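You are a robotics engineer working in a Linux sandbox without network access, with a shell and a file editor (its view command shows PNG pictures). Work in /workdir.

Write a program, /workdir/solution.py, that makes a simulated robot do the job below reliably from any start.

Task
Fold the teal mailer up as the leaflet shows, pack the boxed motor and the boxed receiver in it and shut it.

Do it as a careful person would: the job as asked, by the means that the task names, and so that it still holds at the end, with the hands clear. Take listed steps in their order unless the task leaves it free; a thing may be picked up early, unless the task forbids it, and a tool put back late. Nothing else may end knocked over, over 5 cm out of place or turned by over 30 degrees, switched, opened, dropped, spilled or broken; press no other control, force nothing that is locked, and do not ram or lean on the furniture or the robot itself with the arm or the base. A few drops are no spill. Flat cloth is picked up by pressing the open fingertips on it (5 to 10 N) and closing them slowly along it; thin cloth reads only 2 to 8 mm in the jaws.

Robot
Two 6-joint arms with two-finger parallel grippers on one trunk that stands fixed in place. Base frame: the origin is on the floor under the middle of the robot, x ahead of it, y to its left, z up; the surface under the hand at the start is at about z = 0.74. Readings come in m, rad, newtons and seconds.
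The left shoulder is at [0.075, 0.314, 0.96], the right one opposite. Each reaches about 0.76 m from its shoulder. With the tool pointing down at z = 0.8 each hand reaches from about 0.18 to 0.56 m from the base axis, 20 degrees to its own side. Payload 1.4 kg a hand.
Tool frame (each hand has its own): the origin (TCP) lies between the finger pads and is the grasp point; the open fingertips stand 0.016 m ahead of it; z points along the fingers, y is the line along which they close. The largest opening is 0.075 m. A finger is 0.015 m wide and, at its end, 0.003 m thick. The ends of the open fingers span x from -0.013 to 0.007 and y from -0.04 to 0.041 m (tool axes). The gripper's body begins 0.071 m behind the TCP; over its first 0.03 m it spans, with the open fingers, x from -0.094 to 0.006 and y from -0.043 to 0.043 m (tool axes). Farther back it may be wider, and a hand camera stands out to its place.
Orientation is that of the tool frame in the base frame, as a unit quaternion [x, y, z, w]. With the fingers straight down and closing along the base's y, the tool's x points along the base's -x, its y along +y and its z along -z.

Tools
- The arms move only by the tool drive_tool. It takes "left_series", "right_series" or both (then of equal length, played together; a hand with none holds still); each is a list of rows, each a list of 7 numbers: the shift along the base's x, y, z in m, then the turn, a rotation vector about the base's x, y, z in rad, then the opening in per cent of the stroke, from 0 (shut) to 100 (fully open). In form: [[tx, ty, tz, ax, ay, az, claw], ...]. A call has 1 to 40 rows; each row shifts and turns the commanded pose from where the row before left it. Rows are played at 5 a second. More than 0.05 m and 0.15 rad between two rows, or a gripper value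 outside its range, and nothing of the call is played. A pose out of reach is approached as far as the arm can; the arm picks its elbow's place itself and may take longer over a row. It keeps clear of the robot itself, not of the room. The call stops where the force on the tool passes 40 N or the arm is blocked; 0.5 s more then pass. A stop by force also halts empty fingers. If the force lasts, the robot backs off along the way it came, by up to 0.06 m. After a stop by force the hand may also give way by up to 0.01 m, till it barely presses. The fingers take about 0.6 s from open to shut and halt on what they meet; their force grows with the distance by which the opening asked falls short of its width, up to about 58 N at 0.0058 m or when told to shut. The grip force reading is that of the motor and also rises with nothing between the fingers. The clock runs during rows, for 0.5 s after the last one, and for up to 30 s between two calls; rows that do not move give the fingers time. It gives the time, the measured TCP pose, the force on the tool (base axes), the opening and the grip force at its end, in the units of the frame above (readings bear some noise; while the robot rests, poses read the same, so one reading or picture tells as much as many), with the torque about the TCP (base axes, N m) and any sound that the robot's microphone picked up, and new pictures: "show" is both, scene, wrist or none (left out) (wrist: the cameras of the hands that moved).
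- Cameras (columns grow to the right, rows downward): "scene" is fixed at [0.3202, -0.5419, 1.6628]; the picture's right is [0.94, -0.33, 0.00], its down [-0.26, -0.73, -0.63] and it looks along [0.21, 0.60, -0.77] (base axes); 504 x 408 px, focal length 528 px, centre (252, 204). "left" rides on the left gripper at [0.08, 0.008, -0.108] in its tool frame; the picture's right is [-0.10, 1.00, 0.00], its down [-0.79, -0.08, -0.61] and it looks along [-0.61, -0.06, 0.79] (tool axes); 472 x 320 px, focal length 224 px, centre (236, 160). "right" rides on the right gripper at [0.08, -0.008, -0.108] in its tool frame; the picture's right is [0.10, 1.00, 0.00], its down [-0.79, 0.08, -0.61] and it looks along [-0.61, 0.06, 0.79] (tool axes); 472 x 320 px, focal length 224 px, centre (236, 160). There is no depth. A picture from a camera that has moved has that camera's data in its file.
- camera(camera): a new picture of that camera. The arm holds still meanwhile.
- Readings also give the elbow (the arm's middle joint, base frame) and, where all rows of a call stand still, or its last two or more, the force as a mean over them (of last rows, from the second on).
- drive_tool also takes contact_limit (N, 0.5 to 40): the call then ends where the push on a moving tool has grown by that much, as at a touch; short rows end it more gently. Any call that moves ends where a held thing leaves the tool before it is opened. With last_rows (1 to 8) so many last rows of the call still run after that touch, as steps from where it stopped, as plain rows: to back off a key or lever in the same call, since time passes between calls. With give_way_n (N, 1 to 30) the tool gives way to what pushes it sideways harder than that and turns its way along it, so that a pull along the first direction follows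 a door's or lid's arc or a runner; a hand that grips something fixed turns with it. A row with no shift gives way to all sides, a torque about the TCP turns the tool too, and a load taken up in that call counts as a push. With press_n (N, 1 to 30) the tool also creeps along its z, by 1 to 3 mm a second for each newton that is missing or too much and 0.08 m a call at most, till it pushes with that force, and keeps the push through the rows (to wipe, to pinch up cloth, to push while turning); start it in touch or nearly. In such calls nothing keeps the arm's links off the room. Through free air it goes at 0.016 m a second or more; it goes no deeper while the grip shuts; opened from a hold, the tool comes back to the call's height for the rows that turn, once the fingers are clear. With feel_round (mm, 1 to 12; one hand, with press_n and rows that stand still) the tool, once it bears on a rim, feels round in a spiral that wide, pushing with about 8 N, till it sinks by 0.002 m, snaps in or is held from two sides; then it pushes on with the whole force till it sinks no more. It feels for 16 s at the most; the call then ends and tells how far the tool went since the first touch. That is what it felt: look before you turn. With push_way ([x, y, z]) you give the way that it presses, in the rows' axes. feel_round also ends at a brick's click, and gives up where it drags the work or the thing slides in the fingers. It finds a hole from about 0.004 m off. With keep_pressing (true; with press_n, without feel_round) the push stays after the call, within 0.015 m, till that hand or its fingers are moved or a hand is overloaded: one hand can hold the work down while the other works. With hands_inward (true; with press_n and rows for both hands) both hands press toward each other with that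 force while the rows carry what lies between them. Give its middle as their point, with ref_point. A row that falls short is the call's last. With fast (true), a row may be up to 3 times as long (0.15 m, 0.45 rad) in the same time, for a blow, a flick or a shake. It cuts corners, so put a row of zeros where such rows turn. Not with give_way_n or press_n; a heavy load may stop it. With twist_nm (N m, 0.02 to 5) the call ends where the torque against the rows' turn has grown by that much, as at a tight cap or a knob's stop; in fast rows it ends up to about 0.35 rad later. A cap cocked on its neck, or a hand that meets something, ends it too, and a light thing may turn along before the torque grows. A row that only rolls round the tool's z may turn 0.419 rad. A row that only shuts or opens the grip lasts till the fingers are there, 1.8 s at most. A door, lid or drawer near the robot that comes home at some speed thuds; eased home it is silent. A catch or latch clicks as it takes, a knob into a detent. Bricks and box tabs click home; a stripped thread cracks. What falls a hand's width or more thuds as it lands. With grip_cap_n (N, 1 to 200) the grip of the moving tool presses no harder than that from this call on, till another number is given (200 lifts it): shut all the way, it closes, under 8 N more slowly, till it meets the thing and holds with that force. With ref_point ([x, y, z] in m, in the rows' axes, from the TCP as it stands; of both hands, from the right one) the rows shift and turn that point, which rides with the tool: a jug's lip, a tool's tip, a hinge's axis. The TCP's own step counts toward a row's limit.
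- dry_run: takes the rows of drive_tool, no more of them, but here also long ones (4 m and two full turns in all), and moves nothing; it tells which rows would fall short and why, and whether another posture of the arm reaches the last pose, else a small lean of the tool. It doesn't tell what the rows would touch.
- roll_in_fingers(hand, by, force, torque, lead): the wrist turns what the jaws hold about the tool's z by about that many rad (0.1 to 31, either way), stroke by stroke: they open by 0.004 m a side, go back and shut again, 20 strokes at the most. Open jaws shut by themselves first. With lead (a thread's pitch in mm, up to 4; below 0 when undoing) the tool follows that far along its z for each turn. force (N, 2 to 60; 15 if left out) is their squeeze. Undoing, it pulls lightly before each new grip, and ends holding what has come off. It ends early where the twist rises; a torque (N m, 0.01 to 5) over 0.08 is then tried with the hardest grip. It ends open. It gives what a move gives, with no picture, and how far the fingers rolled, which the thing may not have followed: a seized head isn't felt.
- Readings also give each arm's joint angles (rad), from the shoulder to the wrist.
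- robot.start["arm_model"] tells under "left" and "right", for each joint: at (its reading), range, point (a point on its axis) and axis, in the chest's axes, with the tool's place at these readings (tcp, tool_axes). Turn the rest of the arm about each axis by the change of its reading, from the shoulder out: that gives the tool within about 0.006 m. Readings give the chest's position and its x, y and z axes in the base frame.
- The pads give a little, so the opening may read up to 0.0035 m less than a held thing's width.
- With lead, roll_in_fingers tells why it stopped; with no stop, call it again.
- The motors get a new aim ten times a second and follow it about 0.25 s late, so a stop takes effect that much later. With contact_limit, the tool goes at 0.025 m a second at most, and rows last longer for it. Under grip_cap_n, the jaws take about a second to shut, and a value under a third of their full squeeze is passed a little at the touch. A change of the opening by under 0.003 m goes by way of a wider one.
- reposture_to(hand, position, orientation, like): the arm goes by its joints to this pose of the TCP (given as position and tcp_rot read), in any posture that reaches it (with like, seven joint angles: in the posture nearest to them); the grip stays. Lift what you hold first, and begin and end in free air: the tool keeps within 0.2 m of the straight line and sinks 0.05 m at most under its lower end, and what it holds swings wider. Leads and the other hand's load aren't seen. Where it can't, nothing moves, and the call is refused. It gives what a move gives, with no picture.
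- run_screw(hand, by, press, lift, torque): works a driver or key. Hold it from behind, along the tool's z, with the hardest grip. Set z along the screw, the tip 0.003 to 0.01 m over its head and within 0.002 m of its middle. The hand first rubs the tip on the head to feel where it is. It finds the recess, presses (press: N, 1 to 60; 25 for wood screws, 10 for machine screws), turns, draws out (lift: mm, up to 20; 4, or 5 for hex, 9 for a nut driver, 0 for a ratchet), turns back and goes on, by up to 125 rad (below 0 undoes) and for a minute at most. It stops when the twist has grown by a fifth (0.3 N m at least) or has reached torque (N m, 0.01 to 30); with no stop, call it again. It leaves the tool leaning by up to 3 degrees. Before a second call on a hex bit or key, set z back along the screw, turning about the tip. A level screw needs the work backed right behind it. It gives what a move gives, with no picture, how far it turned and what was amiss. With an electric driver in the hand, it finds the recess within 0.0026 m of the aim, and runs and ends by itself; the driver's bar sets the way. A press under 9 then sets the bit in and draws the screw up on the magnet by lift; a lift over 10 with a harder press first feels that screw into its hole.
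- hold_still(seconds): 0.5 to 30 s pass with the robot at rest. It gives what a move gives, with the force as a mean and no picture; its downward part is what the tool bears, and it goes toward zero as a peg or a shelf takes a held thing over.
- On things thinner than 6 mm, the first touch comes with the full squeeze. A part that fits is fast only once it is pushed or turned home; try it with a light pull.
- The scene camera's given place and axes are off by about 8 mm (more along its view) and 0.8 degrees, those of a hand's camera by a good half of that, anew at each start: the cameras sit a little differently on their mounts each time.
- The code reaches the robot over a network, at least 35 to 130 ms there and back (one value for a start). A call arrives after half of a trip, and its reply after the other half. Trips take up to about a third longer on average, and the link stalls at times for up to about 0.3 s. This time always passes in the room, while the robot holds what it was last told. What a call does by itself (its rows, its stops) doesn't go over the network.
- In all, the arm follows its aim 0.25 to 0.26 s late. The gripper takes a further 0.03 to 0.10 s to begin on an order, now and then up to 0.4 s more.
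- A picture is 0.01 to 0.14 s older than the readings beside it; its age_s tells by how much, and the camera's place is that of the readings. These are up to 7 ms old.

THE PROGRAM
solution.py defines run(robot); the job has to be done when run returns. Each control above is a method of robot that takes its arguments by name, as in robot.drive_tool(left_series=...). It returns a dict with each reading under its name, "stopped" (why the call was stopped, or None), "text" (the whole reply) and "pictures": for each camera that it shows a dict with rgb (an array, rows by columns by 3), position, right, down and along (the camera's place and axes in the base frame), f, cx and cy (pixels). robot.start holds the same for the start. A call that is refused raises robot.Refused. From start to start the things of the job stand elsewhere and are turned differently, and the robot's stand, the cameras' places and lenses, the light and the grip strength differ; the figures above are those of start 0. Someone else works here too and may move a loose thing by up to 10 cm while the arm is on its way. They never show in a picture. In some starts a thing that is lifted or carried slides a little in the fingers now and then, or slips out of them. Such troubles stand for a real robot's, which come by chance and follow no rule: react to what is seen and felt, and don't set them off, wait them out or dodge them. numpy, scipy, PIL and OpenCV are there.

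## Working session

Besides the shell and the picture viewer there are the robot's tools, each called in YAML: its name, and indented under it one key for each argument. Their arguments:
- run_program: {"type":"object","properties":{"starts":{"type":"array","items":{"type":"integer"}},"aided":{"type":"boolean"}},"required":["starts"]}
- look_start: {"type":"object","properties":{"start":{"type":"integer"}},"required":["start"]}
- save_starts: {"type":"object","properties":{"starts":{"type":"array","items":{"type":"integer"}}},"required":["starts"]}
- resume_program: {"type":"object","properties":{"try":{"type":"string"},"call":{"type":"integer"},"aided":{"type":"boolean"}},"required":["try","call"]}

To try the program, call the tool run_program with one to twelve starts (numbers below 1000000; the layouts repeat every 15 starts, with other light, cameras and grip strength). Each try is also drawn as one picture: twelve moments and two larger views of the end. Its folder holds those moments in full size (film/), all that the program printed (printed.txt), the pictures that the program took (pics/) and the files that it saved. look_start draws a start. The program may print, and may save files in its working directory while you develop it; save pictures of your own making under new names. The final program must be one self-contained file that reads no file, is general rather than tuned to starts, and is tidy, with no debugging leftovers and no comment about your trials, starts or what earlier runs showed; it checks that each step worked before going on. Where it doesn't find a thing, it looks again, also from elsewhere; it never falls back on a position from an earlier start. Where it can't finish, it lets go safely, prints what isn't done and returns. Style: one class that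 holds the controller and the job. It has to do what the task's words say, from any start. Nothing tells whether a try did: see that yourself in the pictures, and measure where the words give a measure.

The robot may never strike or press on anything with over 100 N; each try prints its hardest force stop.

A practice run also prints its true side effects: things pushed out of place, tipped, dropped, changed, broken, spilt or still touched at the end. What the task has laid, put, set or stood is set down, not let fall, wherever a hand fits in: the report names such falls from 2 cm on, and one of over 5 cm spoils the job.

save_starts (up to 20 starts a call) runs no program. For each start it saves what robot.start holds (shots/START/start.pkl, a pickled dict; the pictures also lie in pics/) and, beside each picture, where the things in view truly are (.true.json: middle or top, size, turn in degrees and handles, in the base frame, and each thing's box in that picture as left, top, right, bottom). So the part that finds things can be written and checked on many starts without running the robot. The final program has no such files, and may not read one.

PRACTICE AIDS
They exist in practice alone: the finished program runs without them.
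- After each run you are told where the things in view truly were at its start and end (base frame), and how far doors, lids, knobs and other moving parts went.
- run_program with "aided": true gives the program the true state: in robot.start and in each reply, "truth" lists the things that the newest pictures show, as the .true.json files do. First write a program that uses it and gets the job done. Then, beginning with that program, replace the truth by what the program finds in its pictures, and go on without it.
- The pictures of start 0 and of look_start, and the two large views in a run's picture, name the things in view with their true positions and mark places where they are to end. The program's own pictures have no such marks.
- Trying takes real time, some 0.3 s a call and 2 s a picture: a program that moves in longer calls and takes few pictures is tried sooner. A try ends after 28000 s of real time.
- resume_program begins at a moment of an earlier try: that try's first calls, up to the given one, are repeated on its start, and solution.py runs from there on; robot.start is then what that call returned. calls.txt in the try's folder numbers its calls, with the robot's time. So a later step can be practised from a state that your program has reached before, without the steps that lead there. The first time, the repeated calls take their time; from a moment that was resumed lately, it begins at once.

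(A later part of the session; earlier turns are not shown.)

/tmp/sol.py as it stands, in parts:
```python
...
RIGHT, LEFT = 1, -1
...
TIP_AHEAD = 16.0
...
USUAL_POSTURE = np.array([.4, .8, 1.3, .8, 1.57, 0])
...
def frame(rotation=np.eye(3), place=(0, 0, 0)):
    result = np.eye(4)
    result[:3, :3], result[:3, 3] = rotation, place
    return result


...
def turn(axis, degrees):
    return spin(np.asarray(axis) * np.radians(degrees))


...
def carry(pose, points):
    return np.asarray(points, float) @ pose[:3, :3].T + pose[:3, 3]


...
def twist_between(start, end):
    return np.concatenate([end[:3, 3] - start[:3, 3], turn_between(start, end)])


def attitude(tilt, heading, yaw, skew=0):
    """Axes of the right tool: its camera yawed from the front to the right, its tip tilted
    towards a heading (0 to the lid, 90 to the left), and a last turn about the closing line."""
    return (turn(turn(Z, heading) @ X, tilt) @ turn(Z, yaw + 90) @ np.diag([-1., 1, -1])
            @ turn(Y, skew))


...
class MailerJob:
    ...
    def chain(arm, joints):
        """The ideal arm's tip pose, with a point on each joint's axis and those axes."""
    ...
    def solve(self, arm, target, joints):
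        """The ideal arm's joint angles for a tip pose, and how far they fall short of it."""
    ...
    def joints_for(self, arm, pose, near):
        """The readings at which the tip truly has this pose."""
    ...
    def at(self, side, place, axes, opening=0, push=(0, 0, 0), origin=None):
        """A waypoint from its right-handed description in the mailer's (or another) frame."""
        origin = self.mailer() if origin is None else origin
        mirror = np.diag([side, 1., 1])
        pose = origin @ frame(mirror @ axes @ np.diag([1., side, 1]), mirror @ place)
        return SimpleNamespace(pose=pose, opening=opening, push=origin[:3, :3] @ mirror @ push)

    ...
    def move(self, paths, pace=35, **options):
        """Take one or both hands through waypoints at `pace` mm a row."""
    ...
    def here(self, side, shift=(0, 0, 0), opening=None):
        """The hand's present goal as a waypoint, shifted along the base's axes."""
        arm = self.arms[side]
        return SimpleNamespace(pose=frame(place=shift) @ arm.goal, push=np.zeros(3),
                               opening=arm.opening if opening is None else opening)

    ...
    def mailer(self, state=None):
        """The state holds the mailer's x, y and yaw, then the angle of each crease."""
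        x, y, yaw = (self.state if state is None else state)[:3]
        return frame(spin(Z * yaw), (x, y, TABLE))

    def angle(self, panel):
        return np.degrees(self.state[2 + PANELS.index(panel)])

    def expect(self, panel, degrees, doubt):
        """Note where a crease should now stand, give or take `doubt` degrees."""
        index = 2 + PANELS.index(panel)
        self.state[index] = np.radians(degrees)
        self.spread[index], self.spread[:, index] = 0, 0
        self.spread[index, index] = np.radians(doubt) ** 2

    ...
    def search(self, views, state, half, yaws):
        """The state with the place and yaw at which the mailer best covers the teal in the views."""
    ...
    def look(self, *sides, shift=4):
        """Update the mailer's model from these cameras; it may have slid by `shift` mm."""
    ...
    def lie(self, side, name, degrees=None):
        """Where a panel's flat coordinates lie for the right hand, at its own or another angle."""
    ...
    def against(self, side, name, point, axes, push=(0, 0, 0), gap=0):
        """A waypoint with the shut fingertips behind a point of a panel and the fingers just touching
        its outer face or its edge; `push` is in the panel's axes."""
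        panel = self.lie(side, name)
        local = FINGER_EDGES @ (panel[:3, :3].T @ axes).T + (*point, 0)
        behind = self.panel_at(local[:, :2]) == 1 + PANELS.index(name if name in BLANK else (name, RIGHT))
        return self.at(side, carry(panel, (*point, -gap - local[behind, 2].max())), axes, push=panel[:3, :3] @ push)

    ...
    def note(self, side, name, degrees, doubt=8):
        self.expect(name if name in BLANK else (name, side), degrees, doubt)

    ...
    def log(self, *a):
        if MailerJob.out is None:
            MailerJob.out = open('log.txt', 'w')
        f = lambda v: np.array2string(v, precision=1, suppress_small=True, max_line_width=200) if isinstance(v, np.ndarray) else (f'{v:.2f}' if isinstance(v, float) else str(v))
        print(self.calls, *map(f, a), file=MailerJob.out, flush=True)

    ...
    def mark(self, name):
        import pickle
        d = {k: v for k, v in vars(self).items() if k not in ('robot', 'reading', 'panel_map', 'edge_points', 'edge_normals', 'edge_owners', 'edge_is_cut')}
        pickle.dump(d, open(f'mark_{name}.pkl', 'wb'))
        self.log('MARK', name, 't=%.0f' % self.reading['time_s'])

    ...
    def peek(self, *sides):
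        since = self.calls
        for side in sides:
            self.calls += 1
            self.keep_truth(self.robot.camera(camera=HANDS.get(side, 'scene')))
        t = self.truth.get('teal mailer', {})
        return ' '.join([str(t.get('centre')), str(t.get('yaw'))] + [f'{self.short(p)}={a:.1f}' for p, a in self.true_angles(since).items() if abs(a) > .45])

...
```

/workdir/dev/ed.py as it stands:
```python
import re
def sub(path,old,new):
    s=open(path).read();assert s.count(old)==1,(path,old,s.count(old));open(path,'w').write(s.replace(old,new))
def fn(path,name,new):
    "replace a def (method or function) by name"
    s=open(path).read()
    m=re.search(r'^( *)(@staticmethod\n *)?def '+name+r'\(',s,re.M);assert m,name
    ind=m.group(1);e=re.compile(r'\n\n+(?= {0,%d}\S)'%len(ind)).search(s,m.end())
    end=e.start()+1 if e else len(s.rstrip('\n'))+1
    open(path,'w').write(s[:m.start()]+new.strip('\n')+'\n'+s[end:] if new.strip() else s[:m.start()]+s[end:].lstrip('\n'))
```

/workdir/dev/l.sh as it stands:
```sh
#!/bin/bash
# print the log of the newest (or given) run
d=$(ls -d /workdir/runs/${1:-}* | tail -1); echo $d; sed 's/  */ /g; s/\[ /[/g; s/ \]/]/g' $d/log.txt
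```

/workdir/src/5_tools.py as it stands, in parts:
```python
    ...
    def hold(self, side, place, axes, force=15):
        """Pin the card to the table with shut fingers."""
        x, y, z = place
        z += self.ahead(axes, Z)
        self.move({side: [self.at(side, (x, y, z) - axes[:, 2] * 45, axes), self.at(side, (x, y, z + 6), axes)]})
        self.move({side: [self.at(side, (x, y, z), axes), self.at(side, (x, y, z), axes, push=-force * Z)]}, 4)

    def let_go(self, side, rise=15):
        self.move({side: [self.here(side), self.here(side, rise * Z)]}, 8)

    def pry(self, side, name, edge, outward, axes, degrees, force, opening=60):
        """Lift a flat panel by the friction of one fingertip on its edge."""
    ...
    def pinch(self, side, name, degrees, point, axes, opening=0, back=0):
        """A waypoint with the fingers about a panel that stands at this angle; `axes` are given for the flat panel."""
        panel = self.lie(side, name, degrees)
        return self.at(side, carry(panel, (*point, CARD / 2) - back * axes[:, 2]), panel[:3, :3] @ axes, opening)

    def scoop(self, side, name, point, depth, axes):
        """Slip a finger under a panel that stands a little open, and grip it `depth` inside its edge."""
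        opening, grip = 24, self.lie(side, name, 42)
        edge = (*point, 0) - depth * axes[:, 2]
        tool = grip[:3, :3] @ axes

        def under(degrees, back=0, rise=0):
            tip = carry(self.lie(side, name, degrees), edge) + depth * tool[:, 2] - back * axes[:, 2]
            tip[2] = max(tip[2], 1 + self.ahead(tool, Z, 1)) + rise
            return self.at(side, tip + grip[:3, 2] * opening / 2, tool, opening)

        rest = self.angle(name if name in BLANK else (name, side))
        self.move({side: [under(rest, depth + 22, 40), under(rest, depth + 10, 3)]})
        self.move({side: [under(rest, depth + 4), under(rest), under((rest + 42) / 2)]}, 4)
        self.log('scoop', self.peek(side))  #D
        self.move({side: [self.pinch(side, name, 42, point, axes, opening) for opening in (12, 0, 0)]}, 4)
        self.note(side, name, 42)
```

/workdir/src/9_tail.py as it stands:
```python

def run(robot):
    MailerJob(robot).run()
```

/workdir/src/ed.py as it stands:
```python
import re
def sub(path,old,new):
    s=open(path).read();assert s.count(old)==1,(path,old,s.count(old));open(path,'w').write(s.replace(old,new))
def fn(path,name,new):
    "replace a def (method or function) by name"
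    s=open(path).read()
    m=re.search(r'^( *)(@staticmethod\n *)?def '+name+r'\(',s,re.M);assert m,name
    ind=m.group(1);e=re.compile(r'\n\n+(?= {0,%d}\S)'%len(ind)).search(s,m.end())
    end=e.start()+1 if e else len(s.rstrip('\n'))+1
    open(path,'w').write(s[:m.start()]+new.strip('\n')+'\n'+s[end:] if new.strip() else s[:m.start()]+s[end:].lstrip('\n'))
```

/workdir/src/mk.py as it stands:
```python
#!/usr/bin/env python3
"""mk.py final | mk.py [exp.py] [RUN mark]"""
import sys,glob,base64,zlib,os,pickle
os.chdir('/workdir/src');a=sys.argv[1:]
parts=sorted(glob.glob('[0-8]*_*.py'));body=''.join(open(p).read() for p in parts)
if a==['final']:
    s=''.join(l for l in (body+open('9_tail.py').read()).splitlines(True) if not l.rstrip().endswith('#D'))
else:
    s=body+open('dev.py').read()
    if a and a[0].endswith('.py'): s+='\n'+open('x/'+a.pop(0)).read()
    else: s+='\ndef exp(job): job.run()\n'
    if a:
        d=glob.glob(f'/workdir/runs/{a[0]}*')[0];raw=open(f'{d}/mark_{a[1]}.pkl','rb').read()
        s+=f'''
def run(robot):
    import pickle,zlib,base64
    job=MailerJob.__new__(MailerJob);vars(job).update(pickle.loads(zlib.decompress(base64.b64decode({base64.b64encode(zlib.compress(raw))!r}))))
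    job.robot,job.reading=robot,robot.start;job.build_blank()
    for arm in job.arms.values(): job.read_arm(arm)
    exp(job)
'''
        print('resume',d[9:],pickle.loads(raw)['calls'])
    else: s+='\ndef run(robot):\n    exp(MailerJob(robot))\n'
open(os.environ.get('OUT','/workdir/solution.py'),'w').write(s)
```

resume_program:
  try: "037_start3"
  call: 92
  aided: true

```text
start 3: the program crashed; ended at 160 s after 12 calls; force stops 0; side effects: mb box is still touched; picture: runs/038_start3/film.png
truly, at the start (base frame, m): teal mailer middle [0.452, -0.034, 0.741], turned -96.0 degrees; boxed motor middle [0.39, 0.242, 0.75], turned 45.0 degrees; teal mailer inside top [0.456, -0.034, 0.743], turned -96.0 degrees; boxed receiver middle [0.404, -0.3, 0.748], turned 23.0 degrees; teal mailer right front ear middle [0.371, -0.125, 0.741], turned to -0.0 degrees (shut 90.0, open 0.0); teal mailer right inner wall middle [0.434, -0.208, 0.741], turned to -0.0 degrees (shut 90.0, open 0.0); teal mailer right wall top middle [0.437, -0.177, 0.741], turned to -0.0 degrees (shut 90.0, open 0.0); teal mailer right outer wall middle [0.441, -0.145, 0.741], turned to -0.0 degrees (shut 90.0, open 0.0); teal mailer left front ear middle [0.39, 0.072, 0.741], turned to -0.0 degrees (shut 90.0, open 0.0); teal mailer front wall middle [0.379, -0.026, 0.741], turned to 0.0 degrees (shut 90.0, open 0.0); teal mailer right back ear middle [0.513, -0.139, 0.741], turned to 0.0 degrees (shut 90.0, open 0.0); teal mailer left outer wall middle [0.462, 0.078, 0.741], turned to -0.0 degrees (shut 90.0, open 0.0); teal mailer left wall top middle [0.466, 0.11, 0.741], turned to -0.0 degrees (shut 90.0, open 0.0); teal mailer left inner wall middle [0.469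, 0.14, 0.741], turned to -0.0 degrees (shut 90.0, open 0.0); teal mailer back wall middle [0.524, -0.041, 0.741], turned to -0.0 degrees (shut 90.0, open 0.0); teal mailer right lid wing middle [0.586, -0.14, 0.741], turned to 0.0 degrees (shut 90.0, open 0.0)
truly, at the end (base frame, m): teal mailer middle [0.412, 0.002, 0.741], turned -88.0 degrees; boxed motor middle [0.39, 0.242, 0.75], turned 45.0 degrees; teal mailer inside top [0.416, 0.002, 0.743], turned -88.0 degrees; boxed receiver middle [0.404, -0.3, 0.748], turned 23.0 degrees; teal mailer back wall middle [0.475, 0.004, 0.763], turned to 48.2 degrees (shut 90.0, open 0.0); teal mailer front wall middle [0.339, 0.0, 0.742], turned to 1.1 degrees (shut 90.0, open 0.0); teal mailer right front ear middle [0.343, -0.099, 0.742], turned to 0.1 degrees (shut 90.0, open 0.0); teal mailer left back ear middle [0.471, 0.103, 0.762], turned to 0.1 degrees (shut 90.0, open 0.0); teal mailer left outer wall middle [0.408, 0.114, 0.742], turned to 0.4 degrees (shut 90.0, open 0.0); teal mailer right back ear middle [0.472, -0.094, 0.766], turned to 20.2 degrees (shut 90.0, open 0.0); teal mailer lid middle [0.518, 0.005, 0.82], turned to 8.2 degrees (shut 90.0, open 0.0); teal mailer right outer wall middle [0.415, -0.11, 0.742], turned to 0.1 degrees (shut 90.0, open 0.0); teal mailer left front ear middle [0.337, 0.099, 0.742], turned to 0.0 degrees (shut 90.0, open 0.0); teal mailer left wall top middle [0.407, 0.146, 0.742], turned to -0.0 degrees (shut 90.0, open 0.0); teal mailer left lid wing middle [0.515, 0.098, 0.819], turned to 0.2 degrees (shut 90.0, open 0.0); teal mailer right lid wing middle [0.521, -0.087, 0.819], turned to 0.1 degrees (shut 90.0, open 0.0)
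truly, parts that move: teal mailer right front ear turns from 90 (shut) to 0 (open) degrees: -0 at the start, -0 to 0.1 on the way, 0.1 at the end; teal mailer right inner wall turns from 90 (shut) to 0 (open) degrees: -0 at the start, -0 to -0 on the way, -0 at the end; teal mailer right wall top turns from 90 (shut) to 0 (open) degrees: -0 at the start, -0 to 0.4 on the way, 0.4 at the end; teal mailer right outer wall turns from 90 (shut) to 0 (open) degrees: -0 at the start, -0.1 to 0.1 on the way, 0.1 at the end; teal mailer left front ear turns from 90 (shut) to 0 (open) degrees: -0 at the start, -0 to -0 on the way, 0 at the end; teal mailer front wall turns from 90 (shut) to 0 (open) degrees: 0 at the start, 0 to 1.1 on the way, 1.1 at the end; teal mailer right back ear turns from 90 (shut) to 0 (open) degrees: 0 at the start, 0 to 21 on the way, 20.2 at the end; teal mailer left outer wall turns from 90 (shut) to 0 (open) degrees: -0 at the start, -0 to 0.4 on the way, 0.4 at the end
Traceback (most recent call last):
  File "solution.py", line 981, in run
    exp(job)
    ~~~^^^^^
  File "solution.py", line 965, in exp
    j.scoop(R,'front',(30,-84),16,A)
    ~~~~~~~^^^^^^^^^^^^^^^^^^^^^^^^^
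  File "solution.py", line 846, in scoop
    self.move({side: [under(rest, depth + 22, 40), under(rest, depth + 10, 3)]})
    ~~~~~~~~~^^^^^^^^^^^^^^^^^^^^^^^^^^^^^^^^^^^^^^^^^^^^^^^^^^^^^^^^^^^^^^^^^^^
  File "solution.py", line 297, in move
    raise Failed('an arm was stopped on its way')
<run_path>.Failed: an arm was stopped on its way
```

```bash
/workdir/dev/l.sh
```

```text
/workdir/runs/038_start3
93 l [-20.7 9.7 34.5] e [1.3 -0.3 -1.5] F [-0.2 0. 0.3] w0
94 l [-7.1 9.7 12.9] e [0.9 -0.3 -0.6] F [-0.5 0.2 -0.6] w0
95 l [-4.4 7. 1.6] e [3.6 -3. -6.] F [0. -0.1 -14.8] w0
96 r [28.7 -96.3 11.1] e [0.7 -0.2 -1.1] F [0.1 0.2 0.6] w24
97 LOOK [1] 1.00/60 [398.1 0.9] -89.4 d [0.2 -0.] back=49(49) lid=8(8) Rbe=20(20)
98 r [30.1 -97.6 5.6] e [2.1 -1.4 -0.6] F [-0.7 0.7 -5.2] w24
99 r [34.7 -83. 6.9] e [6.7 6.2 0.7] F [-1.3 8. -4.2] w24 GAP 33
100 r [25.3 -43.5 56.7] e [-2.7 33.6 14.4] F [0.2 0.1 -0.2] w24 GAP 26
101 [0.412, 0.002, 0.741] -88.0 front=1.1 back=48.2 lid=8.2 Rbe=20.3
102 r [28.2 -107.9 25.5] e [0.2 -1.5 0.2] F [-0.6 0.5 -1.1] w24
103 LOOK [1] 1.00/61 [398.7 2.] -88.6 d [0.6 1.1] back=48(48) lid=8(8) Rbe=20(20)
103 MARK fpried t=158
104 r [38.6 -112.4 33.2] e [1.9 -7.3 18.3] F [-5.1 11.5 -5.6] w24 right hand OOR: row 7 (row 7: the arm would meet the robot's body; short by 0.012 m and 0.0 rad)
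```

```bash
cd /workdir/src; python3 - <<'EOF'
from ed import *
sub('5_tools.py',"def scoop(self, side, name, point, depth, axes):","def scoop(self, side, name, point, depth, axes, slope=42):")
s=open('5_tools.py').read();a=s.index('def scoop');s=s[:a+80]+s[a+80:].replace('42','slope');open('5_tools.py','w').write(s)
EOF
tail -22 5_tools.py
cat > x/a.py <<'EOF'
def exp(j):
    R,L=RIGHT,LEFT
    j.move({R:[j.at(R,(60,-100,90),attitude(10,0,90,-20),45)],L:[j.at(L,(60,20,80),attitude(40,110,45))]})
    j.hold(L,(-25,12,3),attitude(40,110,45),20)
    j.pry(R,'front',(28,-100.1,0),-Y,attitude(10,0,90,-18),42,10,45)
    j.expect('front',18,8)
    j.look(R)
    j.mark('fpried')
    A=attitude(90,0,90,-15)
    j.scoop(R,'front',(30,-84),16,A,58)
    j.let_go(L,20);j.move({L:[j.at(L,(120,0,120),attitude(25,80,20))]})
    j.log(j.peek(L))
    for th in (75,90,102,112):
        j.move({R:[j.pinch(R,'front',t,(30,-84),A) for t in (th-8,th)]},6);j.log(th,j.peek(L))
    j.move({R:[j.pinch(R,'front',t,(30,-84),A) for t in (100,80,62)]},10)
    j.move({R:[j.pinch(R,'front',62,(30,-84),A,30),j.pinch(R,'front',62,(30,-84),A,30),j.pinch(R,'front',62,(30,-84),A,30,50)]},10)
    j.expect('front',60,8)
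    j.look(R,L)
    j.mark('front')
EOF
./mk.py a.py 016 cal2;/workdir/dev/sim.py
```

```text
        """A waypoint with the fingers about a panel that stands at this angle; `axes` are given for the flat panel."""
        panel = self.lie(side, name, degrees)
        return self.at(side, carry(panel, (*point, CARD / 2) - back * axes[:, 2]), panel[:3, :3] @ axes, opening)

    def scoop(self, side, name, point, depth, axes, slope=42):
        """Slip a finger under a panel that stands a little open, and grip it `depth` inside its edge."""
        opening, grip = 24, self.lie(side, name, slope)
        edge = (*point, 0) - depth * axes[:, 2]
        tool = grip[:3, :3] @ axes

        def under(degrees, back=0, rise=0):
            tip = carry(self.lie(side, name, degrees), edge) + depth * tool[:, 2] - back * axes[:, 2]
            tip[2] = max(tip[2], 1 + self.ahead(tool, Z, 1)) + rise
            return self.at(side, tip + grip[:3, 2] * opening / 2, tool, opening)

        rest = self.angle(name if name in BLANK else (name, side))
        self.move({side: [under(rest, depth + 22, 40), under(rest, depth + 10, 3)]})
        self.move({side: [under(rest, depth + 4), under(rest), under((rest + slope) / 2)]}, 4)
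        self.log('scoop', self.peek(side))  #D
        self.move({side: [self.pinch(side, name, slope, point, axes, opening) for opening in (12, 0, 0)]}, 4)
        self.note(side, name, slope)

resume runs/016_start3 56
62 ['exp:961', 'pry:820', 'go:815'] AIMGAP 11@6/7
63 ['exp:961', 'pry:821', 'go:815'] AIMGAP -7@6/19
64 ['exp:961', 'pry:824', 'go:815'] AIMGAP 17@0/9
ok t=46
```

resume_program:
  try: "016_start3"
  call: 56
  aided: true

```text
start 3: the program ran to its end; ended at 114 s after 30 calls; force stops 0; side effects: none; picture: runs/039_start3/film.png
truly, at the start (base frame, m): teal mailer middle [0.452, -0.034, 0.741], turned -96.0 degrees; boxed motor middle [0.39, 0.242, 0.75], turned 45.0 degrees; teal mailer inside top [0.456, -0.034, 0.743], turned -96.0 degrees; boxed receiver middle [0.404, -0.3, 0.748], turned 23.0 degrees; teal mailer right front ear middle [0.371, -0.125, 0.741], turned to -0.0 degrees (shut 90.0, open 0.0); teal mailer right inner wall middle [0.434, -0.208, 0.741], turned to -0.0 degrees (shut 90.0, open 0.0); teal mailer right wall top middle [0.437, -0.177, 0.741], turned to -0.0 degrees (shut 90.0, open 0.0); teal mailer right outer wall middle [0.441, -0.145, 0.741], turned to -0.0 degrees (shut 90.0, open 0.0); teal mailer left front ear middle [0.39, 0.072, 0.741], turned to -0.0 degrees (shut 90.0, open 0.0); teal mailer front wall middle [0.379, -0.026, 0.741], turned to 0.0 degrees (shut 90.0, open 0.0); teal mailer right back ear middle [0.513, -0.139, 0.741], turned to 0.0 degrees (shut 90.0, open 0.0); teal mailer left outer wall middle [0.462, 0.078, 0.741], turned to -0.0 degrees (shut 90.0, open 0.0); teal mailer left wall top middle [0.466, 0.11, 0.741], turned to -0.0 degrees (shut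 90.0, open 0.0); teal mailer left inner wall middle [0.469, 0.14, 0.741], turned to -0.0 degrees (shut 90.0, open 0.0); teal mailer back wall middle [0.524, -0.041, 0.741], turned to -0.0 degrees (shut 90.0, open 0.0); teal mailer right lid wing middle [0.586, -0.14, 0.741], turned to 0.0 degrees (shut 90.0, open 0.0)
truly, at the end (base frame, m): teal mailer middle [0.41, 0.002, 0.742], turned -89.0 degrees; boxed motor middle [0.39, 0.242, 0.75], turned 45.0 degrees; teal mailer inside top [0.414, 0.002, 0.743], turned -89.0 degrees; boxed receiver middle [0.404, -0.3, 0.748], turned 23.0 degrees; teal mailer front wall middle [0.337, 0.0, 0.742], turned to 0.1 degrees (shut 90.0, open 0.0); teal mailer right front ear middle [0.341, -0.099, 0.742], turned to 0.0 degrees (shut 90.0, open 0.0); teal mailer left wall top middle [0.407, 0.145, 0.742], turned to -0.0 degrees (shut 90.0, open 0.0); teal mailer left outer wall middle [0.408, 0.114, 0.742], turned to 0.1 degrees (shut 90.0, open 0.0); teal mailer left inner wall middle [0.407, 0.176, 0.742], turned to -0.0 degrees (shut 90.0, open 0.0); teal mailer right outer wall middle [0.412, -0.11, 0.742], turned to 0.0 degrees (shut 90.0, open 0.0); teal mailer left front ear middle [0.337, 0.099, 0.742], turned to 0.0 degrees (shut 90.0, open 0.0); teal mailer left back ear middle [0.479, 0.102, 0.742], turned to 0.1 degrees (shut 90.0, open 0.0); teal mailer right wall top middle [0.413, -0.142, 0.742], turned to -0.0 degrees (shut 90.0, open 0.0); teal mailer right inner wall middle [0.413, -0.173, 0.742], turned to -0.0 degrees (shut 90.0, open 0.0); teal mailer back wall middle [0.483, 0.003, 0.742], turned to 0.0 degrees (shut 90.0, open 0.0); teal mailer right back ear middle [0.483, -0.096, 0.742], turned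 to 0.1 degrees (shut 90.0, open 0.0)
truly, parts that move: teal mailer right front ear turns from 90 (shut) to 0 (open) degrees: -0 at the start, -0 to -0 on the way, 0 at the end; teal mailer right inner wall turns from 90 (shut) to 0 (open) degrees: -0 at the start, -0 to -0 on the way, -0 at the end; teal mailer right wall top turns from 90 (shut) to 0 (open) degrees: -0 at the start, -0 to -0 on the way, -0 at the end; teal mailer right outer wall turns from 90 (shut) to 0 (open) degrees: -0 at the start, -0 to -0 on the way, 0 at the end; teal mailer left front ear turns from 90 (shut) to 0 (open) degrees: -0 at the start, -0 to -0 on the way, 0 at the end; teal mailer front wall turns from 90 (shut) to 0 (open) degrees: 0 at the start, 0 to 0.1 on the way, 0.1 at the end; teal mailer right back ear turns from 90 (shut) to 0 (open) degrees: 0 at the start, 0 to 0.1 on the way, 0.1 at the end; teal mailer left outer wall turns from 90 (shut) to 0 (open) degrees: -0 at the start, -0 to 0.1 on the way, 0.1 at the end
```

```bash
/workdir/dev/l.sh
```

```text
/workdir/runs/039_start3
57 r [59.1 -100.6 90.1] e [-0.9 -0.6 0.1] F [-0.1 0.1 -0.2] w45
57 l [61.2 18.3 80.3] e [1.2 -1.7 0.3] F [0.4 -0.3 0.8] w0
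58 l [-23.9 7.1 8.4] e [1.1 -4.9 -3.7] F [0.9 0.1 1.2] w0
59 l [-22.3 6.8 -0.3] e [2.7 -5.2 -6.4] F [0.9 0.1 -18.] w0
60 r [30.9 -87.7 10.8] e [2.9 -2.4 -1.4] F [0.3 -0.2 1.] w45
61 LOOK [1] 0.85/73 [398.6 0.3] -89.6 d [-2.2 0.3] 
62 r [29.7 -86.5 5.7] e [1.7 -1.2 -0.5] F [-0.1 0.3 -4.2] w45
63 r [33.3 -72.4 8.1] e [5.3 5.9 1.9] F [-0.7 11.8 -3.8] w46 GAP 29
64 r [23.4 -3.2 67.8] e [-4.6 61.8 24.] F [-0.1 0.3 -0.2] w45 GAP 3
65 [0.41, 0.002, 0.741] -89.0
66 r [28.7 -95.4 26.2] e [0.7 -0.2 0.] F [-0.2 0.1 -0.3] w45
67 LOOK [1] 1.00/76 [397.5 2.3] -89.1 d [-1.1 2.] 
67 MARK fpried t=87
68 r [36.3 -106.6 12.6] e [-0.4 -0.4 0.3] F [-0.3 0.4 0.1] w24
69 r [30.3 -77. 17.8] e [0.3 -1.9 -2.] F [-0. 0.2 1.] w24
70 scoop [0.41, 0.002, 0.741] -89.0
71 r [28.9 -64.8 35.3] e [-1.1 0.6 0.3] F [-0.1 -0. 0.6] w0
72 l [-27.4 11.9 22.8] e [0.3 -2.4 -3.3] F [0.1 0.4 0.1] w0
73 l [120. -1.7 118.1] e [-0. -1.7 -1.9] F [0.3 0. 0.5] w0
74 [0.41, 0.002, 0.742] -89.0
75 r [30.1 -55.5 40.] e [0.1 -0.8 0.4] F [-0.3 0.4 -0.7] w0
76 75 [0.41, 0.002, 0.742] -89.0
77 r [29.2 -44.5 41.8] e [-0.8 -0. 0.8] F [-0.2 0.4 -1.] w0
78 90 [0.41, 0.002, 0.742] -89.0
79 r [29.9 -36.5 41.8] e [-0.1 -0.2 1.6] F [-0. -0. -0.2] w0
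80 102 [0.41, 0.002, 0.742] -89.0
81 r [29.9 -29.4 40.4] e [-0.1 0.3 2.3] F [-0.4 0. -1.1] w0
82 112 [0.41, 0.002, 0.742] -89.0
83 r [29.6 -62.1 36.9] e [-0.4 0.9 0.5] F [-0.1 -0.1 0.9] w0
84 r [42.2 -85.7 79.3] e [-0.8 0. 0.3] F [-0.5 0.8 -0.6] w30
86 LOOK [1, -1] 0.98/388 [398. 1.7] -88.9 d [0.4 -0.6] 
86 MARK front t=114
```

```bash
cd /workdir/src; cat > x/a.py <<'EOF'
def exp(j):
    R,L=RIGHT,LEFT
    j.move({R:[j.at(R,(60,-100,90),attitude(10,0,90,-20),45)],L:[j.at(L,(60,20,80),attitude(40,110,45))]})
    j.hold(L,(-20,20,3),attitude(42,115,50),18)
    j.look=lambda *a,**k:None
    for t,y,s,f in [(10,90,-18,5),(10,104,-18,5),(10,104,-18,8),(6,104,-8,8),(10,115,-25,8),(15,104,-18,7),(10,90,-18,7)]:
        j.log('TRY',t,y,s,f)
        A=turn(X,t)@attitude(0,0,y,s)
        j.pry(R,'front',(30,-100.1,0),-Y,A,15,f,50)
EOF
./mk.py a.py 016 cal2;/workdir/dev/sim.py
```

```text
resume runs/016_start3 56
72 ['exp:965', 'pry:820', 'go:815'] AIMGAP 14@5/6
73 ['exp:965', 'pry:821', 'go:815'] AIMGAP 16@10/11
75 ['exp:965', 'pry:817', 'go:815'] AIMGAP 17@2/5
76 ['exp:965', 'pry:819', 'go:815'] AIMGAP 20@0/4
77 ['exp:965', 'pry:820', 'go:815'] AIMGAP 0@5/6
78 ['exp:965', 'pry:821', 'go:815'] AIMGAP 0@2/11
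79 ['exp:965', 'pry:824', 'go:815'] AIMGAP 5@0/8
82 ['exp:965', 'pry:820', 'go:815'] AIMGAP 10@5/6
83 ['exp:965', 'pry:821', 'go:815'] AIMGAP 12@0/11
92 ['exp:965', 'pry:820', 'go:815'] AIMGAP 21@5/6
93 ['exp:965', 'pry:821', 'go:815'] AIMGAP 17@10/11
ok t=80
```

resume_program:
  try: "016_start3"
  call: 56
  aided: true

```text
start 3: the program crashed; ended at 105 s after 22 calls; force stops 0; side effects: mb box is still touched; picture: runs/040_start3/film.png
truly, at the start (base frame, m): teal mailer middle [0.452, -0.034, 0.741], turned -96.0 degrees; boxed motor middle [0.39, 0.242, 0.75], turned 45.0 degrees; teal mailer inside top [0.456, -0.034, 0.743], turned -96.0 degrees; boxed receiver middle [0.404, -0.3, 0.748], turned 23.0 degrees; teal mailer right front ear middle [0.371, -0.125, 0.741], turned to -0.0 degrees (shut 90.0, open 0.0); teal mailer right inner wall middle [0.434, -0.208, 0.741], turned to -0.0 degrees (shut 90.0, open 0.0); teal mailer right wall top middle [0.437, -0.177, 0.741], turned to -0.0 degrees (shut 90.0, open 0.0); teal mailer right outer wall middle [0.441, -0.145, 0.741], turned to -0.0 degrees (shut 90.0, open 0.0); teal mailer left front ear middle [0.39, 0.072, 0.741], turned to -0.0 degrees (shut 90.0, open 0.0); teal mailer front wall middle [0.379, -0.026, 0.741], turned to 0.0 degrees (shut 90.0, open 0.0); teal mailer right back ear middle [0.513, -0.139, 0.741], turned to 0.0 degrees (shut 90.0, open 0.0); teal mailer left outer wall middle [0.462, 0.078, 0.741], turned to -0.0 degrees (shut 90.0, open 0.0); teal mailer left wall top middle [0.466, 0.11, 0.741], turned to -0.0 degrees (shut 90.0, open 0.0); teal mailer left inner wall middle [0.469, 0.14, 0.741], turned to -0.0 degrees (shut 90.0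, open 0.0); teal mailer back wall middle [0.524, -0.041, 0.741], turned to -0.0 degrees (shut 90.0, open 0.0); teal mailer right lid wing middle [0.586, -0.14, 0.741], turned to 0.0 degrees (shut 90.0, open 0.0)
truly, at the end (base frame, m): teal mailer middle [0.41, 0.002, 0.741], turned -89.0 degrees; boxed motor middle [0.39, 0.242, 0.75], turned 45.0 degrees; teal mailer inside top [0.414, 0.002, 0.743], turned -89.0 degrees; boxed receiver middle [0.404, -0.3, 0.748], turned 23.0 degrees; teal mailer back wall middle [0.483, 0.003, 0.741], turned to 0.0 degrees (shut 90.0, open 0.0); teal mailer front wall middle [0.337, 0.0, 0.741], turned to -0.0 degrees (shut 90.0, open 0.0); teal mailer right front ear middle [0.34, -0.099, 0.741], turned to 0.0 degrees (shut 90.0, open 0.0); teal mailer right back ear middle [0.483, -0.096, 0.742], turned to 0.1 degrees (shut 90.0, open 0.0); teal mailer right outer wall middle [0.412, -0.11, 0.742], turned to 0.0 degrees (shut 90.0, open 0.0); teal mailer left back ear middle [0.479, 0.102, 0.742], turned to 0.1 degrees (shut 90.0, open 0.0); teal mailer lid middle [0.554, 0.004, 0.742], turned to -0.0 degrees (shut 90.0, open 0.0); teal mailer left outer wall middle [0.408, 0.114, 0.742], turned to 0.1 degrees (shut 90.0, open 0.0); teal mailer left front ear middle [0.337, 0.099, 0.742], turned to 0.0 degrees (shut 90.0, open 0.0); teal mailer right wall top middle [0.412, -0.142, 0.742], turned to -0.0 degrees (shut 90.0, open 0.0); teal mailer right lid wing middle [0.555, -0.088, 0.742], turned to 0.1 degrees (shut 90.0, open 0.0); teal mailer left wall top middle [0.407, 0.145, 0.742], turned to -0.0 degrees (shut 90.0, open 0.0)
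truly, parts that move: teal mailer right front ear turns from 90 (shut) to 0 (open) degrees: -0 at the start, -0 to -0 on the way, 0 at the end; teal mailer right inner wall turns from 90 (shut) to 0 (open) degrees: -0 at the start, -0 to -0 on the way, -0 at the end; teal mailer right wall top turns from 90 (shut) to 0 (open) degrees: -0 at the start, -0 to -0 on the way, -0 at the end; teal mailer right outer wall turns from 90 (shut) to 0 (open) degrees: -0 at the start, -0 to -0 on the way, 0 at the end; teal mailer left front ear turns from 90 (shut) to 0 (open) degrees: -0 at the start, -0 to -0 on the way, 0 at the end; teal mailer front wall turns from 90 (shut) to 0 (open) degrees: 0 at the start, 0 to 10 on the way, -0 at the end; teal mailer right back ear turns from 90 (shut) to 0 (open) degrees: 0 at the start, 0 to 0.1 on the way, 0.1 at the end; teal mailer left outer wall turns from 90 (shut) to 0 (open) degrees: -0 at the start, -0 to 0.1 on the way, 0.1 at the end
Traceback (most recent call last):
  File "solution.py", line 972, in run
    exp(job)
    ~~~^^^^^
  File "solution.py", line 965, in exp
    j.pry(R,'front',(30,-100.1,0),-Y,A,15,f,50)
    ~~~~~^^^^^^^^^^^^^^^^^^^^^^^^^^^^^^^^^^^^^^
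  File "solution.py", line 817, in pry
    go(35, (0, 12, 35, 0, 0), (0, 7, 6, 0, 0))
    ~~^^^^^^^^^^^^^^^^^^^^^^^^^^^^^^^^^^^^^^^^
  File "solution.py", line 815, in go
    self.move({side: path}, pace)
    ~~~~~~~~~^^^^^^^^^^^^^^^^^^^^
  File "solution.py", line 297, in move
    raise Failed('an arm was stopped on its way')
<run_path>.Failed: an arm was stopped on its way
```

```bash
/workdir/dev/l.sh
```

```text
/workdir/runs/040_start3
57 r [58.9 -100.6 90.2] e [-1.1 -0.6 0.2] F [-0.1 0.1 -0.3] w45
57 l [61.6 18.1 79.9] e [1.6 -1.9 -0.1] F [0.2 -0.2 0.8] w0
58 l [-20.3 18.2 12.8] e [-0.3 -1.8 0.6] F [0.7 -0.1 0.9] w0
59 l [-16.4 17.9 0.3] e [3.6 -2.1 -5.9] F [0.5 -0.4 -16.7] w0
59 TRY 10 90 -18 5
60 r [35.3 -86.9 9.] e [5.3 -4.1 -3.6] F [0.4 -0.2 2.3] w50
61 r [34.8 -87.5 5.4] e [4.8 -4.7 -1.2] F [-0.2 0.5 -4.2] w50
62 r [37.1 -74.3 7.3] e [7.1 1.5 0.7] F [-1.2 7.6 -4.8] w50
63 r [19.8 -38.9 39.3] e [-10.2 35.4 18.2] F [-0.5 1.3 -1.] w50 GAP 21
64 [0.41, 0.002, 0.741] -89.0 front=0.7
65 r [29.7 -95.4 13.8] e [-0.3 0.2 -0.1] F [-0. 0. -0.] w50
65 TRY 10 104 -18 5
66 r [24. -85.6 12.2] e [0.4 -0.7 -0.1] F [-0.1 0. -0.1] w50
67 r [25.2 -86.7 5.3] e [1.6 -1.8 -0.9] F [-0. 0. -3.7] w50
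68 r [27. -75.9 6.3] e [3.4 2. 0.1] F [-0.8 7.3 -4.1] w51
69 r [25.9 -75.2 16.9] e [2.3 1.2 -3.7] F [0.4 4.7 2.9] w50
70 [0.41, 0.002, 0.741] -89.0 front=10.0
71 r [24.3 -97.9 13.1] e [0.7 -0.3 -0.4] F [-0.2 -0.1 -0.] w50
71 TRY 10 104 -18 8
72 r [24.4 -86.2 11.5] e [0.8 -1.3 -0.7] F [0.1 -0. 0.4] w50
73 r [24.7 -87.1 5.4] e [1.1 -2.2 -0.8] F [-0.1 0.3 -4.1] w50
74 r [27.4 -74.4 7.] e [3.8 3.5 0.8] F [-0.9 10.3 -4.4] w50
75 r [9. -20.4 47.3] e [-14.7 56. 26.6] F [-0.1 1.6 0.4] w50 GAP 9
76 [0.41, 0.002, 0.741] -89.0
77 r [23.8 -96.8 14.2] e [0.1 0.8 0.7] F [-0.6 0.4 -1.3] w50
77 TRY 6 104 -8 8
78 r [23.5 -90.6 37.5] e [-0.1 -6.1 28.] F [-2.1 4. -15.] w50 right hand OOR: row 2 (row 2: the arm would meet the other arm; short by 0.003 m and 0.017 rad) GAP 31
```

```bash
cd /workdir/src
cat > x/a.py <<'EOF'
def roll(j,S,y=0):
    def put(o,t,i):
        j.note(S,'outer',o);j.note(S,'top',t);j.note(S,'inner',i)
    def poke(o,force,gap=0):
        put(o,force*6,force*5)
        return j.against(S,'inner',(180,y),attitude(48,90,0,-20),force*Z,gap)
    def fork(o,t,i,opening,tilt,force,net=0):
        put(o,t,i);P=j.lie(S,'inner');U=carry(P,(179,y,-np.interp(o+t+i,(200,270),(3,0))))
        if opening is None:
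            d=U-(84.5,y,np.interp(i,(10,90),(32,27)));opening=np.linalg.norm(d);tilt=np.degrees(np.arctan2(d[2],-d[0]))
        A=attitude(tilt,90,0,-np.interp(o+t+i,(100,180),(20,30)))
        return j.at(S,U+turn(Y,tilt)@X*opening/2,A,opening,P[:3,2]*force-net*X)
    rest=j.angle(('outer',S));p=poke(rest,0,5)
    M=j.mailer()[:3,:3]
    def sh(p,v): return SimpleNamespace(pose=frame(place=M@(np.array(v)*(S,1,1)))@p.pose,push=p.push,opening=p.opening)
    j.move({S:[sh(p,(50,0,50)),sh(p,(35,0,8))]});j.move({S:[p]},6)
    j.move({S:[poke(o,1.2) for o in np.arange(rest+5,70,8)]},8);j.log(j.peek(-S))
    for grp in [[(76,7,6,10,48,1.3),(83,7,6,20,48,1.3),(90,7,6,30,48,1.3)],[(90,20,8,40,48,2.5),(90,35,10,50,47,3),(90,50,10,54,46,3)],[(90,65,12,54,43,3),(90,80,14,None,0,3.3)],
                [(90,90,20,None,0,3.5),(90,90,30,None,0,3.5,1.5),(90,90,40,None,0,3.5,3)],[(90,90,50,None,0,3.5,4),(90,90,60,None,0,3.5,4.5),(90,90,70,None,0,3.5,5)],[(90,90,80,None,0,3.5,5),(90,90,90,None,0,3.5,5)]]:
        path=[fork(*g) for g in grp];j.move({S:path},6);j.log(grp[-1][:3],j.peek(-S))
    p=path[-1];p.opening=0
    j.move({S:[p,p,p,p]},6,grip_cap_n=25);j.log('shut',j.peek(-S))
    j.move({S:[j.here(S,opening=36)]*3+[j.here(S,(0,0,70),36)]},10,grip_cap_n=200);j.log('free',j.peek(-S,S))

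def exp(j):
    R,L=RIGHT,LEFT
    j.let_go(L,30);j.hold(L,(30,-10,3),attitude(40,85,10),14)
    j.pry(R,'outer',(200,-20,0),X,attitude(8,90,-12,-18),50,3.5)
    j.note(R,'outer',18);j.look(R)
    j.mark('spried')
    roll(j,R)
    j.mark('rolled')
EOF
./mk.py a.py 037 back;/workdir/dev/sim.py
```

```text
resume runs/037_start3 92
ok t=51
```

resume_program:
  try: "037_start3"
  call: 92
  aided: true

```text
start 3: the program crashed; ended at 167 s after 13 calls; force stops 1, the hardest at 40 N; side effects: mb box is still touched; mb radio is still touched; picture: runs/041_start3/film.png
truly, at the start (base frame, m): teal mailer middle [0.452, -0.034, 0.741], turned -96.0 degrees; boxed motor middle [0.39, 0.242, 0.75], turned 45.0 degrees; teal mailer inside top [0.456, -0.034, 0.743], turned -96.0 degrees; boxed receiver middle [0.404, -0.3, 0.748], turned 23.0 degrees; teal mailer right front ear middle [0.371, -0.125, 0.741], turned to -0.0 degrees (shut 90.0, open 0.0); teal mailer right inner wall middle [0.434, -0.208, 0.741], turned to -0.0 degrees (shut 90.0, open 0.0); teal mailer right wall top middle [0.437, -0.177, 0.741], turned to -0.0 degrees (shut 90.0, open 0.0); teal mailer right outer wall middle [0.441, -0.145, 0.741], turned to -0.0 degrees (shut 90.0, open 0.0); teal mailer left front ear middle [0.39, 0.072, 0.741], turned to -0.0 degrees (shut 90.0, open 0.0); teal mailer front wall middle [0.379, -0.026, 0.741], turned to 0.0 degrees (shut 90.0, open 0.0); teal mailer right back ear middle [0.513, -0.139, 0.741], turned to 0.0 degrees (shut 90.0, open 0.0); teal mailer left outer wall middle [0.462, 0.078, 0.741], turned to -0.0 degrees (shut 90.0, open 0.0); teal mailer left wall top middle [0.466, 0.11, 0.741], turned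 to -0.0 degrees (shut 90.0, open 0.0); teal mailer left inner wall middle [0.469, 0.14, 0.741], turned to -0.0 degrees (shut 90.0, open 0.0); teal mailer back wall middle [0.524, -0.041, 0.741], turned to -0.0 degrees (shut 90.0, open 0.0); teal mailer right lid wing middle [0.586, -0.14, 0.741], turned to 0.0 degrees (shut 90.0, open 0.0)
truly, at the end (base frame, m): teal mailer middle [0.41, 0.002, 0.741], turned -89.0 degrees; boxed motor middle [0.39, 0.242, 0.75], turned 45.0 degrees; teal mailer inside top [0.414, 0.002, 0.743], turned -89.0 degrees; boxed receiver middle [0.415, -0.289, 0.748], turned 20.0 degrees; teal mailer right inner wall middle [0.413, -0.172, 0.751], turned to -1.5 degrees (shut 90.0, open 0.0); teal mailer left outer wall middle [0.408, 0.114, 0.742], turned to 0.1 degrees (shut 90.0, open 0.0); teal mailer front wall middle [0.337, 0.0, 0.742], turned to 0.1 degrees (shut 90.0, open 0.0); teal mailer left front ear middle [0.337, 0.099, 0.742], turned to 0.0 degrees (shut 90.0, open 0.0); teal mailer right wall top middle [0.413, -0.142, 0.745], turned to 8.3 degrees (shut 90.0, open 0.0); teal mailer back wall middle [0.476, 0.003, 0.761], turned to 42.7 degrees (shut 90.0, open 0.0); teal mailer left back ear middle [0.472, 0.102, 0.76], turned to 0.1 degrees (shut 90.0, open 0.0); teal mailer left wall top middle [0.407, 0.146, 0.742], turned to -0.0 degrees (shut 90.0, open 0.0); teal mailer right outer wall middle [0.412, -0.11, 0.743], turned to 3.3 degrees (shut 90.0, open 0.0); teal mailer left inner wall middle [0.407, 0.177, 0.742], turned to -0.0 degrees (shut 90.0, open 0.0); teal mailer lid middle [0.523, 0.004, 0.813], turned to 8.2 degrees (shut 90.0, open 0.0); teal mailer right back ear middle [0.471, -0.095, 0.765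], turned to 21.2 degrees (shut 90.0, open 0.0)
truly, parts that move: teal mailer right front ear turns from 90 (shut) to 0 (open) degrees: -0 at the start, -0 to -0 on the way, 0 at the end; teal mailer right inner wall turns from 90 (shut) to 0 (open) degrees: -0 at the start, -1.5 to -0 on the way, -1.5 at the end; teal mailer right wall top turns from 90 (shut) to 0 (open) degrees: -0 at the start, -0 to 8.3 on the way, 8.3 at the end; teal mailer right outer wall turns from 90 (shut) to 0 (open) degrees: -0 at the start, -0 to 3.3 on the way, 3.3 at the end; teal mailer left front ear turns from 90 (shut) to 0 (open) degrees: -0 at the start, -0 to -0 on the way, 0 at the end; teal mailer front wall turns from 90 (shut) to 0 (open) degrees: 0 at the start, 0 to 0.1 on the way, 0.1 at the end; teal mailer right back ear turns from 90 (shut) to 0 (open) degrees: 0 at the start, 0 to 21.2 on the way, 21.2 at the end; teal mailer left outer wall turns from 90 (shut) to 0 (open) degrees: -0 at the start, -0 to 0.1 on the way, 0.1 at the end
Traceback (most recent call last):
  File "solution.py", line 995, in run
    exp(job)
    ~~~^^^^^
  File "solution.py", line 987, in exp
    roll(j,R)
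    ~~~~^^^^^
  File "solution.py", line 972, in roll
    j.move({S:[sh(p,(50,0,50)),sh(p,(35,0,8))]});j.move({S:[p]},6)
                                                 ~~~~~~^^^^^^^^^^^
  File "solution.py", line 297, in move
    raise Failed('an arm was stopped on its way')
<run_path>.Failed: an arm was stopped on its way
```

```bash
/workdir/dev/l.sh
```

```text
/workdir/runs/041_start3
93 l [-20.7 9.7 34.5] e [1.3 -0.3 -1.5] F [-0.2 0. 0.3] w0
94 l [29.5 -10.2 13.4] e [-0.5 -0.2 1.8] F [0.2 -0.2 -0.2] w0
95 l [32.9 -12.4 0.4] e [2.9 -2.4 -5.1] F [0.3 -0.1 -12.6] w0
96 r [179.7 -14. 11.3] e [0.4 -0.5 -0.8] F [-0. 0. 0.2] w60
97 LOOK [1] 0.76/67 [396.1 1.3] -88.5 d [-1.8 0.4] back=49(49) lid=7 Rbe=20(20)
98 r [180. -15.2 6.] e [0.6 -1.6 -0.1] F [-0.1 -0. -3.5] w59
99 r [170.2 -15.9 6.6] e [-2.2 -2.4 0.5] F [-5.8 0.5 -3.5] w60
100 r [118.4 -13.6 96.] e [-13.4 -0.1 -0.1] F [-0.3 -0.5 0.6] w60
101 [0.41, 0.002, 0.741] -89.0 back=42.7 Rbe=21.2 Ro=3.2 Rt=8.3 Ri=-1.5
102 r [181.6 -14.7 55.9] e [-0.5 -1.2 0.3] F [0.1 0.1 0.1] w60
103 LOOK [1] 0.97/91 [397.2 -0.1] -88.7 d [1.1 -1.4] back=43(43) lid=8 Rbe=21(21) Ro=3(3) Rt=8(8)
103 MARK spried t=163
104 r [222.9 3.7 -1.9] e [4.7 3.7 41.8] F [-14. 11.3 -15.5] w0
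105 r [211.9 7.8 5.5] e [28.6 7.8 57.1] F [-35.9 26.6 -27.5] w0 stopped in row 4 (right hand): the force on the tool passed its limit at 40 N (the readings are from after the stop); the commanded pose is now the measured one
```

```bash
cd /workdir/src; cat > x/a.py <<'EOF'
def exp(j):
    import pickle,re
    rng=np.random.default_rng(0);arm=j.arms[RIGHT];j.state[:3]=400,0,-np.pi/2;out=[]
    while len(out)<90:
        a=(rng.uniform(0,60),rng.uniform(-20,100),rng.uniform(-40,110),rng.uniform(-30,0));p=np.array([rng.uniform(-40,220),40,rng.uniform(10,160)])
        if a[0]>45 and p[2]<40: continue
        try:
            qs=[j.joints_for(arm,j.at(RIGHT,p,attitude(*a)).pose,USUAL_POSTURE)]
        except Failed: continue
        P=j.chain(arm,qs[0])[0]
        tw=twist_between(*(x@frame(place=-TIP_AHEAD*Z) for x in (arm.aim,P)))
        rows=[[*(tw[:3]/1e3),*tw[3:],0]]+[[-.008,0,0,0,0,0,0]]*36
        t=j.robot.dry_run(right_series=np.array(rows,float).tolist())['text']
        m=re.search(r'\(row (\d+): ([^;]*)',t)
        k=int(m.group(1)) if m else 37
        q=qs[0]
        for i in range(k): q=j.solve(arm,frame(place=(-8*i,0,0))@P,q)[0]
        out.append((k,m.group(2) if m else 'ok',q))
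    pickle.dump(out,open('probe.pkl','wb'))
EOF
./mk.py a.py
```

```text
(no output)
```

run_program:
  starts: [3]
  aided: true

```text
start 3: the program ran to its end; ended at 6 s after 90 calls; force stops 0; side effects: none; picture: runs/042_start3/film.png
truly, at the start (base frame, m): teal mailer middle [0.452, -0.034, 0.741], turned -96.0 degrees; boxed motor middle [0.39, 0.242, 0.75], turned 45.0 degrees; teal mailer inside top [0.456, -0.034, 0.743], turned -96.0 degrees; boxed receiver middle [0.404, -0.3, 0.748], turned 23.0 degrees; teal mailer right front ear middle [0.371, -0.125, 0.741], turned to -0.0 degrees (shut 90.0, open 0.0); teal mailer right inner wall middle [0.434, -0.208, 0.741], turned to -0.0 degrees (shut 90.0, open 0.0); teal mailer right wall top middle [0.437, -0.177, 0.741], turned to -0.0 degrees (shut 90.0, open 0.0); teal mailer right outer wall middle [0.441, -0.145, 0.741], turned to -0.0 degrees (shut 90.0, open 0.0); teal mailer left front ear middle [0.39, 0.072, 0.741], turned to -0.0 degrees (shut 90.0, open 0.0); teal mailer front wall middle [0.379, -0.026, 0.741], turned to 0.0 degrees (shut 90.0, open 0.0); teal mailer right back ear middle [0.513, -0.139, 0.741], turned to 0.0 degrees (shut 90.0, open 0.0); teal mailer left outer wall middle [0.462, 0.078, 0.741], turned to -0.0 degrees (shut 90.0, open 0.0); teal mailer left wall top middle [0.466, 0.11, 0.741], turned to -0.0 degrees (shut 90.0, open 0.0); teal mailer left inner wall middle [0.469, 0.14, 0.741], turned to -0.0 degrees (shut 90.0, open 0.0); teal mailer back wall middle [0.524, -0.041, 0.741], turned to -0.0 degrees (shut 90.0, open 0.0); teal mailer right lid wing middle [0.586, -0.14, 0.741], turned to 0.0 degrees (shut 90.0, open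 0.0)
truly, at the end (base frame, m): teal mailer middle [0.452, -0.034, 0.741], turned -96.0 degrees; boxed motor middle [0.39, 0.242, 0.75], turned 45.0 degrees; teal mailer inside top [0.456, -0.034, 0.743], turned -96.0 degrees; boxed receiver middle [0.404, -0.3, 0.748], turned 23.0 degrees; teal mailer right front ear middle [0.371, -0.125, 0.741], turned to -0.0 degrees (shut 90.0, open 0.0); teal mailer right inner wall middle [0.434, -0.208, 0.741], turned to -0.0 degrees (shut 90.0, open 0.0); teal mailer right wall top middle [0.437, -0.177, 0.741], turned to -0.0 degrees (shut 90.0, open 0.0); teal mailer right outer wall middle [0.441, -0.145, 0.741], turned to -0.0 degrees (shut 90.0, open 0.0); teal mailer left front ear middle [0.39, 0.072, 0.741], turned to -0.0 degrees (shut 90.0, open 0.0); teal mailer front wall middle [0.379, -0.026, 0.741], turned to 0.0 degrees (shut 90.0, open 0.0); teal mailer right back ear middle [0.513, -0.139, 0.741], turned to 0.0 degrees (shut 90.0, open 0.0); teal mailer left outer wall middle [0.462, 0.078, 0.741], turned to -0.0 degrees (shut 90.0, open 0.0); teal mailer left wall top middle [0.466, 0.11, 0.741], turned to -0.0 degrees (shut 90.0, open 0.0); teal mailer left inner wall middle [0.469, 0.14, 0.741], turned to -0.0 degrees (shut 90.0, open 0.0); teal mailer back wall middle [0.524, -0.041, 0.741], turned to -0.0 degrees (shut 90.0, open 0.0); teal mailer right lid wing middle [0.586, -0.14, 0.741], turned to 0.0 degrees (shut 90.0, open 0.0)
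truly, parts that move: teal mailer right front ear turns from 90 (shut) to 0 (open) degrees: -0 at the start, -0 to -0 on the way, -0 at the end; teal mailer right inner wall turns from 90 (shut) to 0 (open) degrees: -0 at the start, -0 to -0 on the way, -0 at the end; teal mailer right wall top turns from 90 (shut) to 0 (open) degrees: -0 at the start, -0 to -0 on the way, -0 at the end; teal mailer right outer wall turns from 90 (shut) to 0 (open) degrees: -0 at the start, -0 to -0 on the way, -0 at the end; teal mailer left front ear turns from 90 (shut) to 0 (open) degrees: -0 at the start, -0 to -0 on the way, -0 at the end; teal mailer front wall turns from 90 (shut) to 0 (open) degrees: 0 at the start, 0 to 0 on the way, 0 at the end; teal mailer right back ear turns from 90 (shut) to 0 (open) degrees: 0 at the start, 0 to 0 on the way, 0 at the end; teal mailer left outer wall turns from 90 (shut) to 0 (open) degrees: -0 at the start, -0 to -0 on the way, -0 at the end
```

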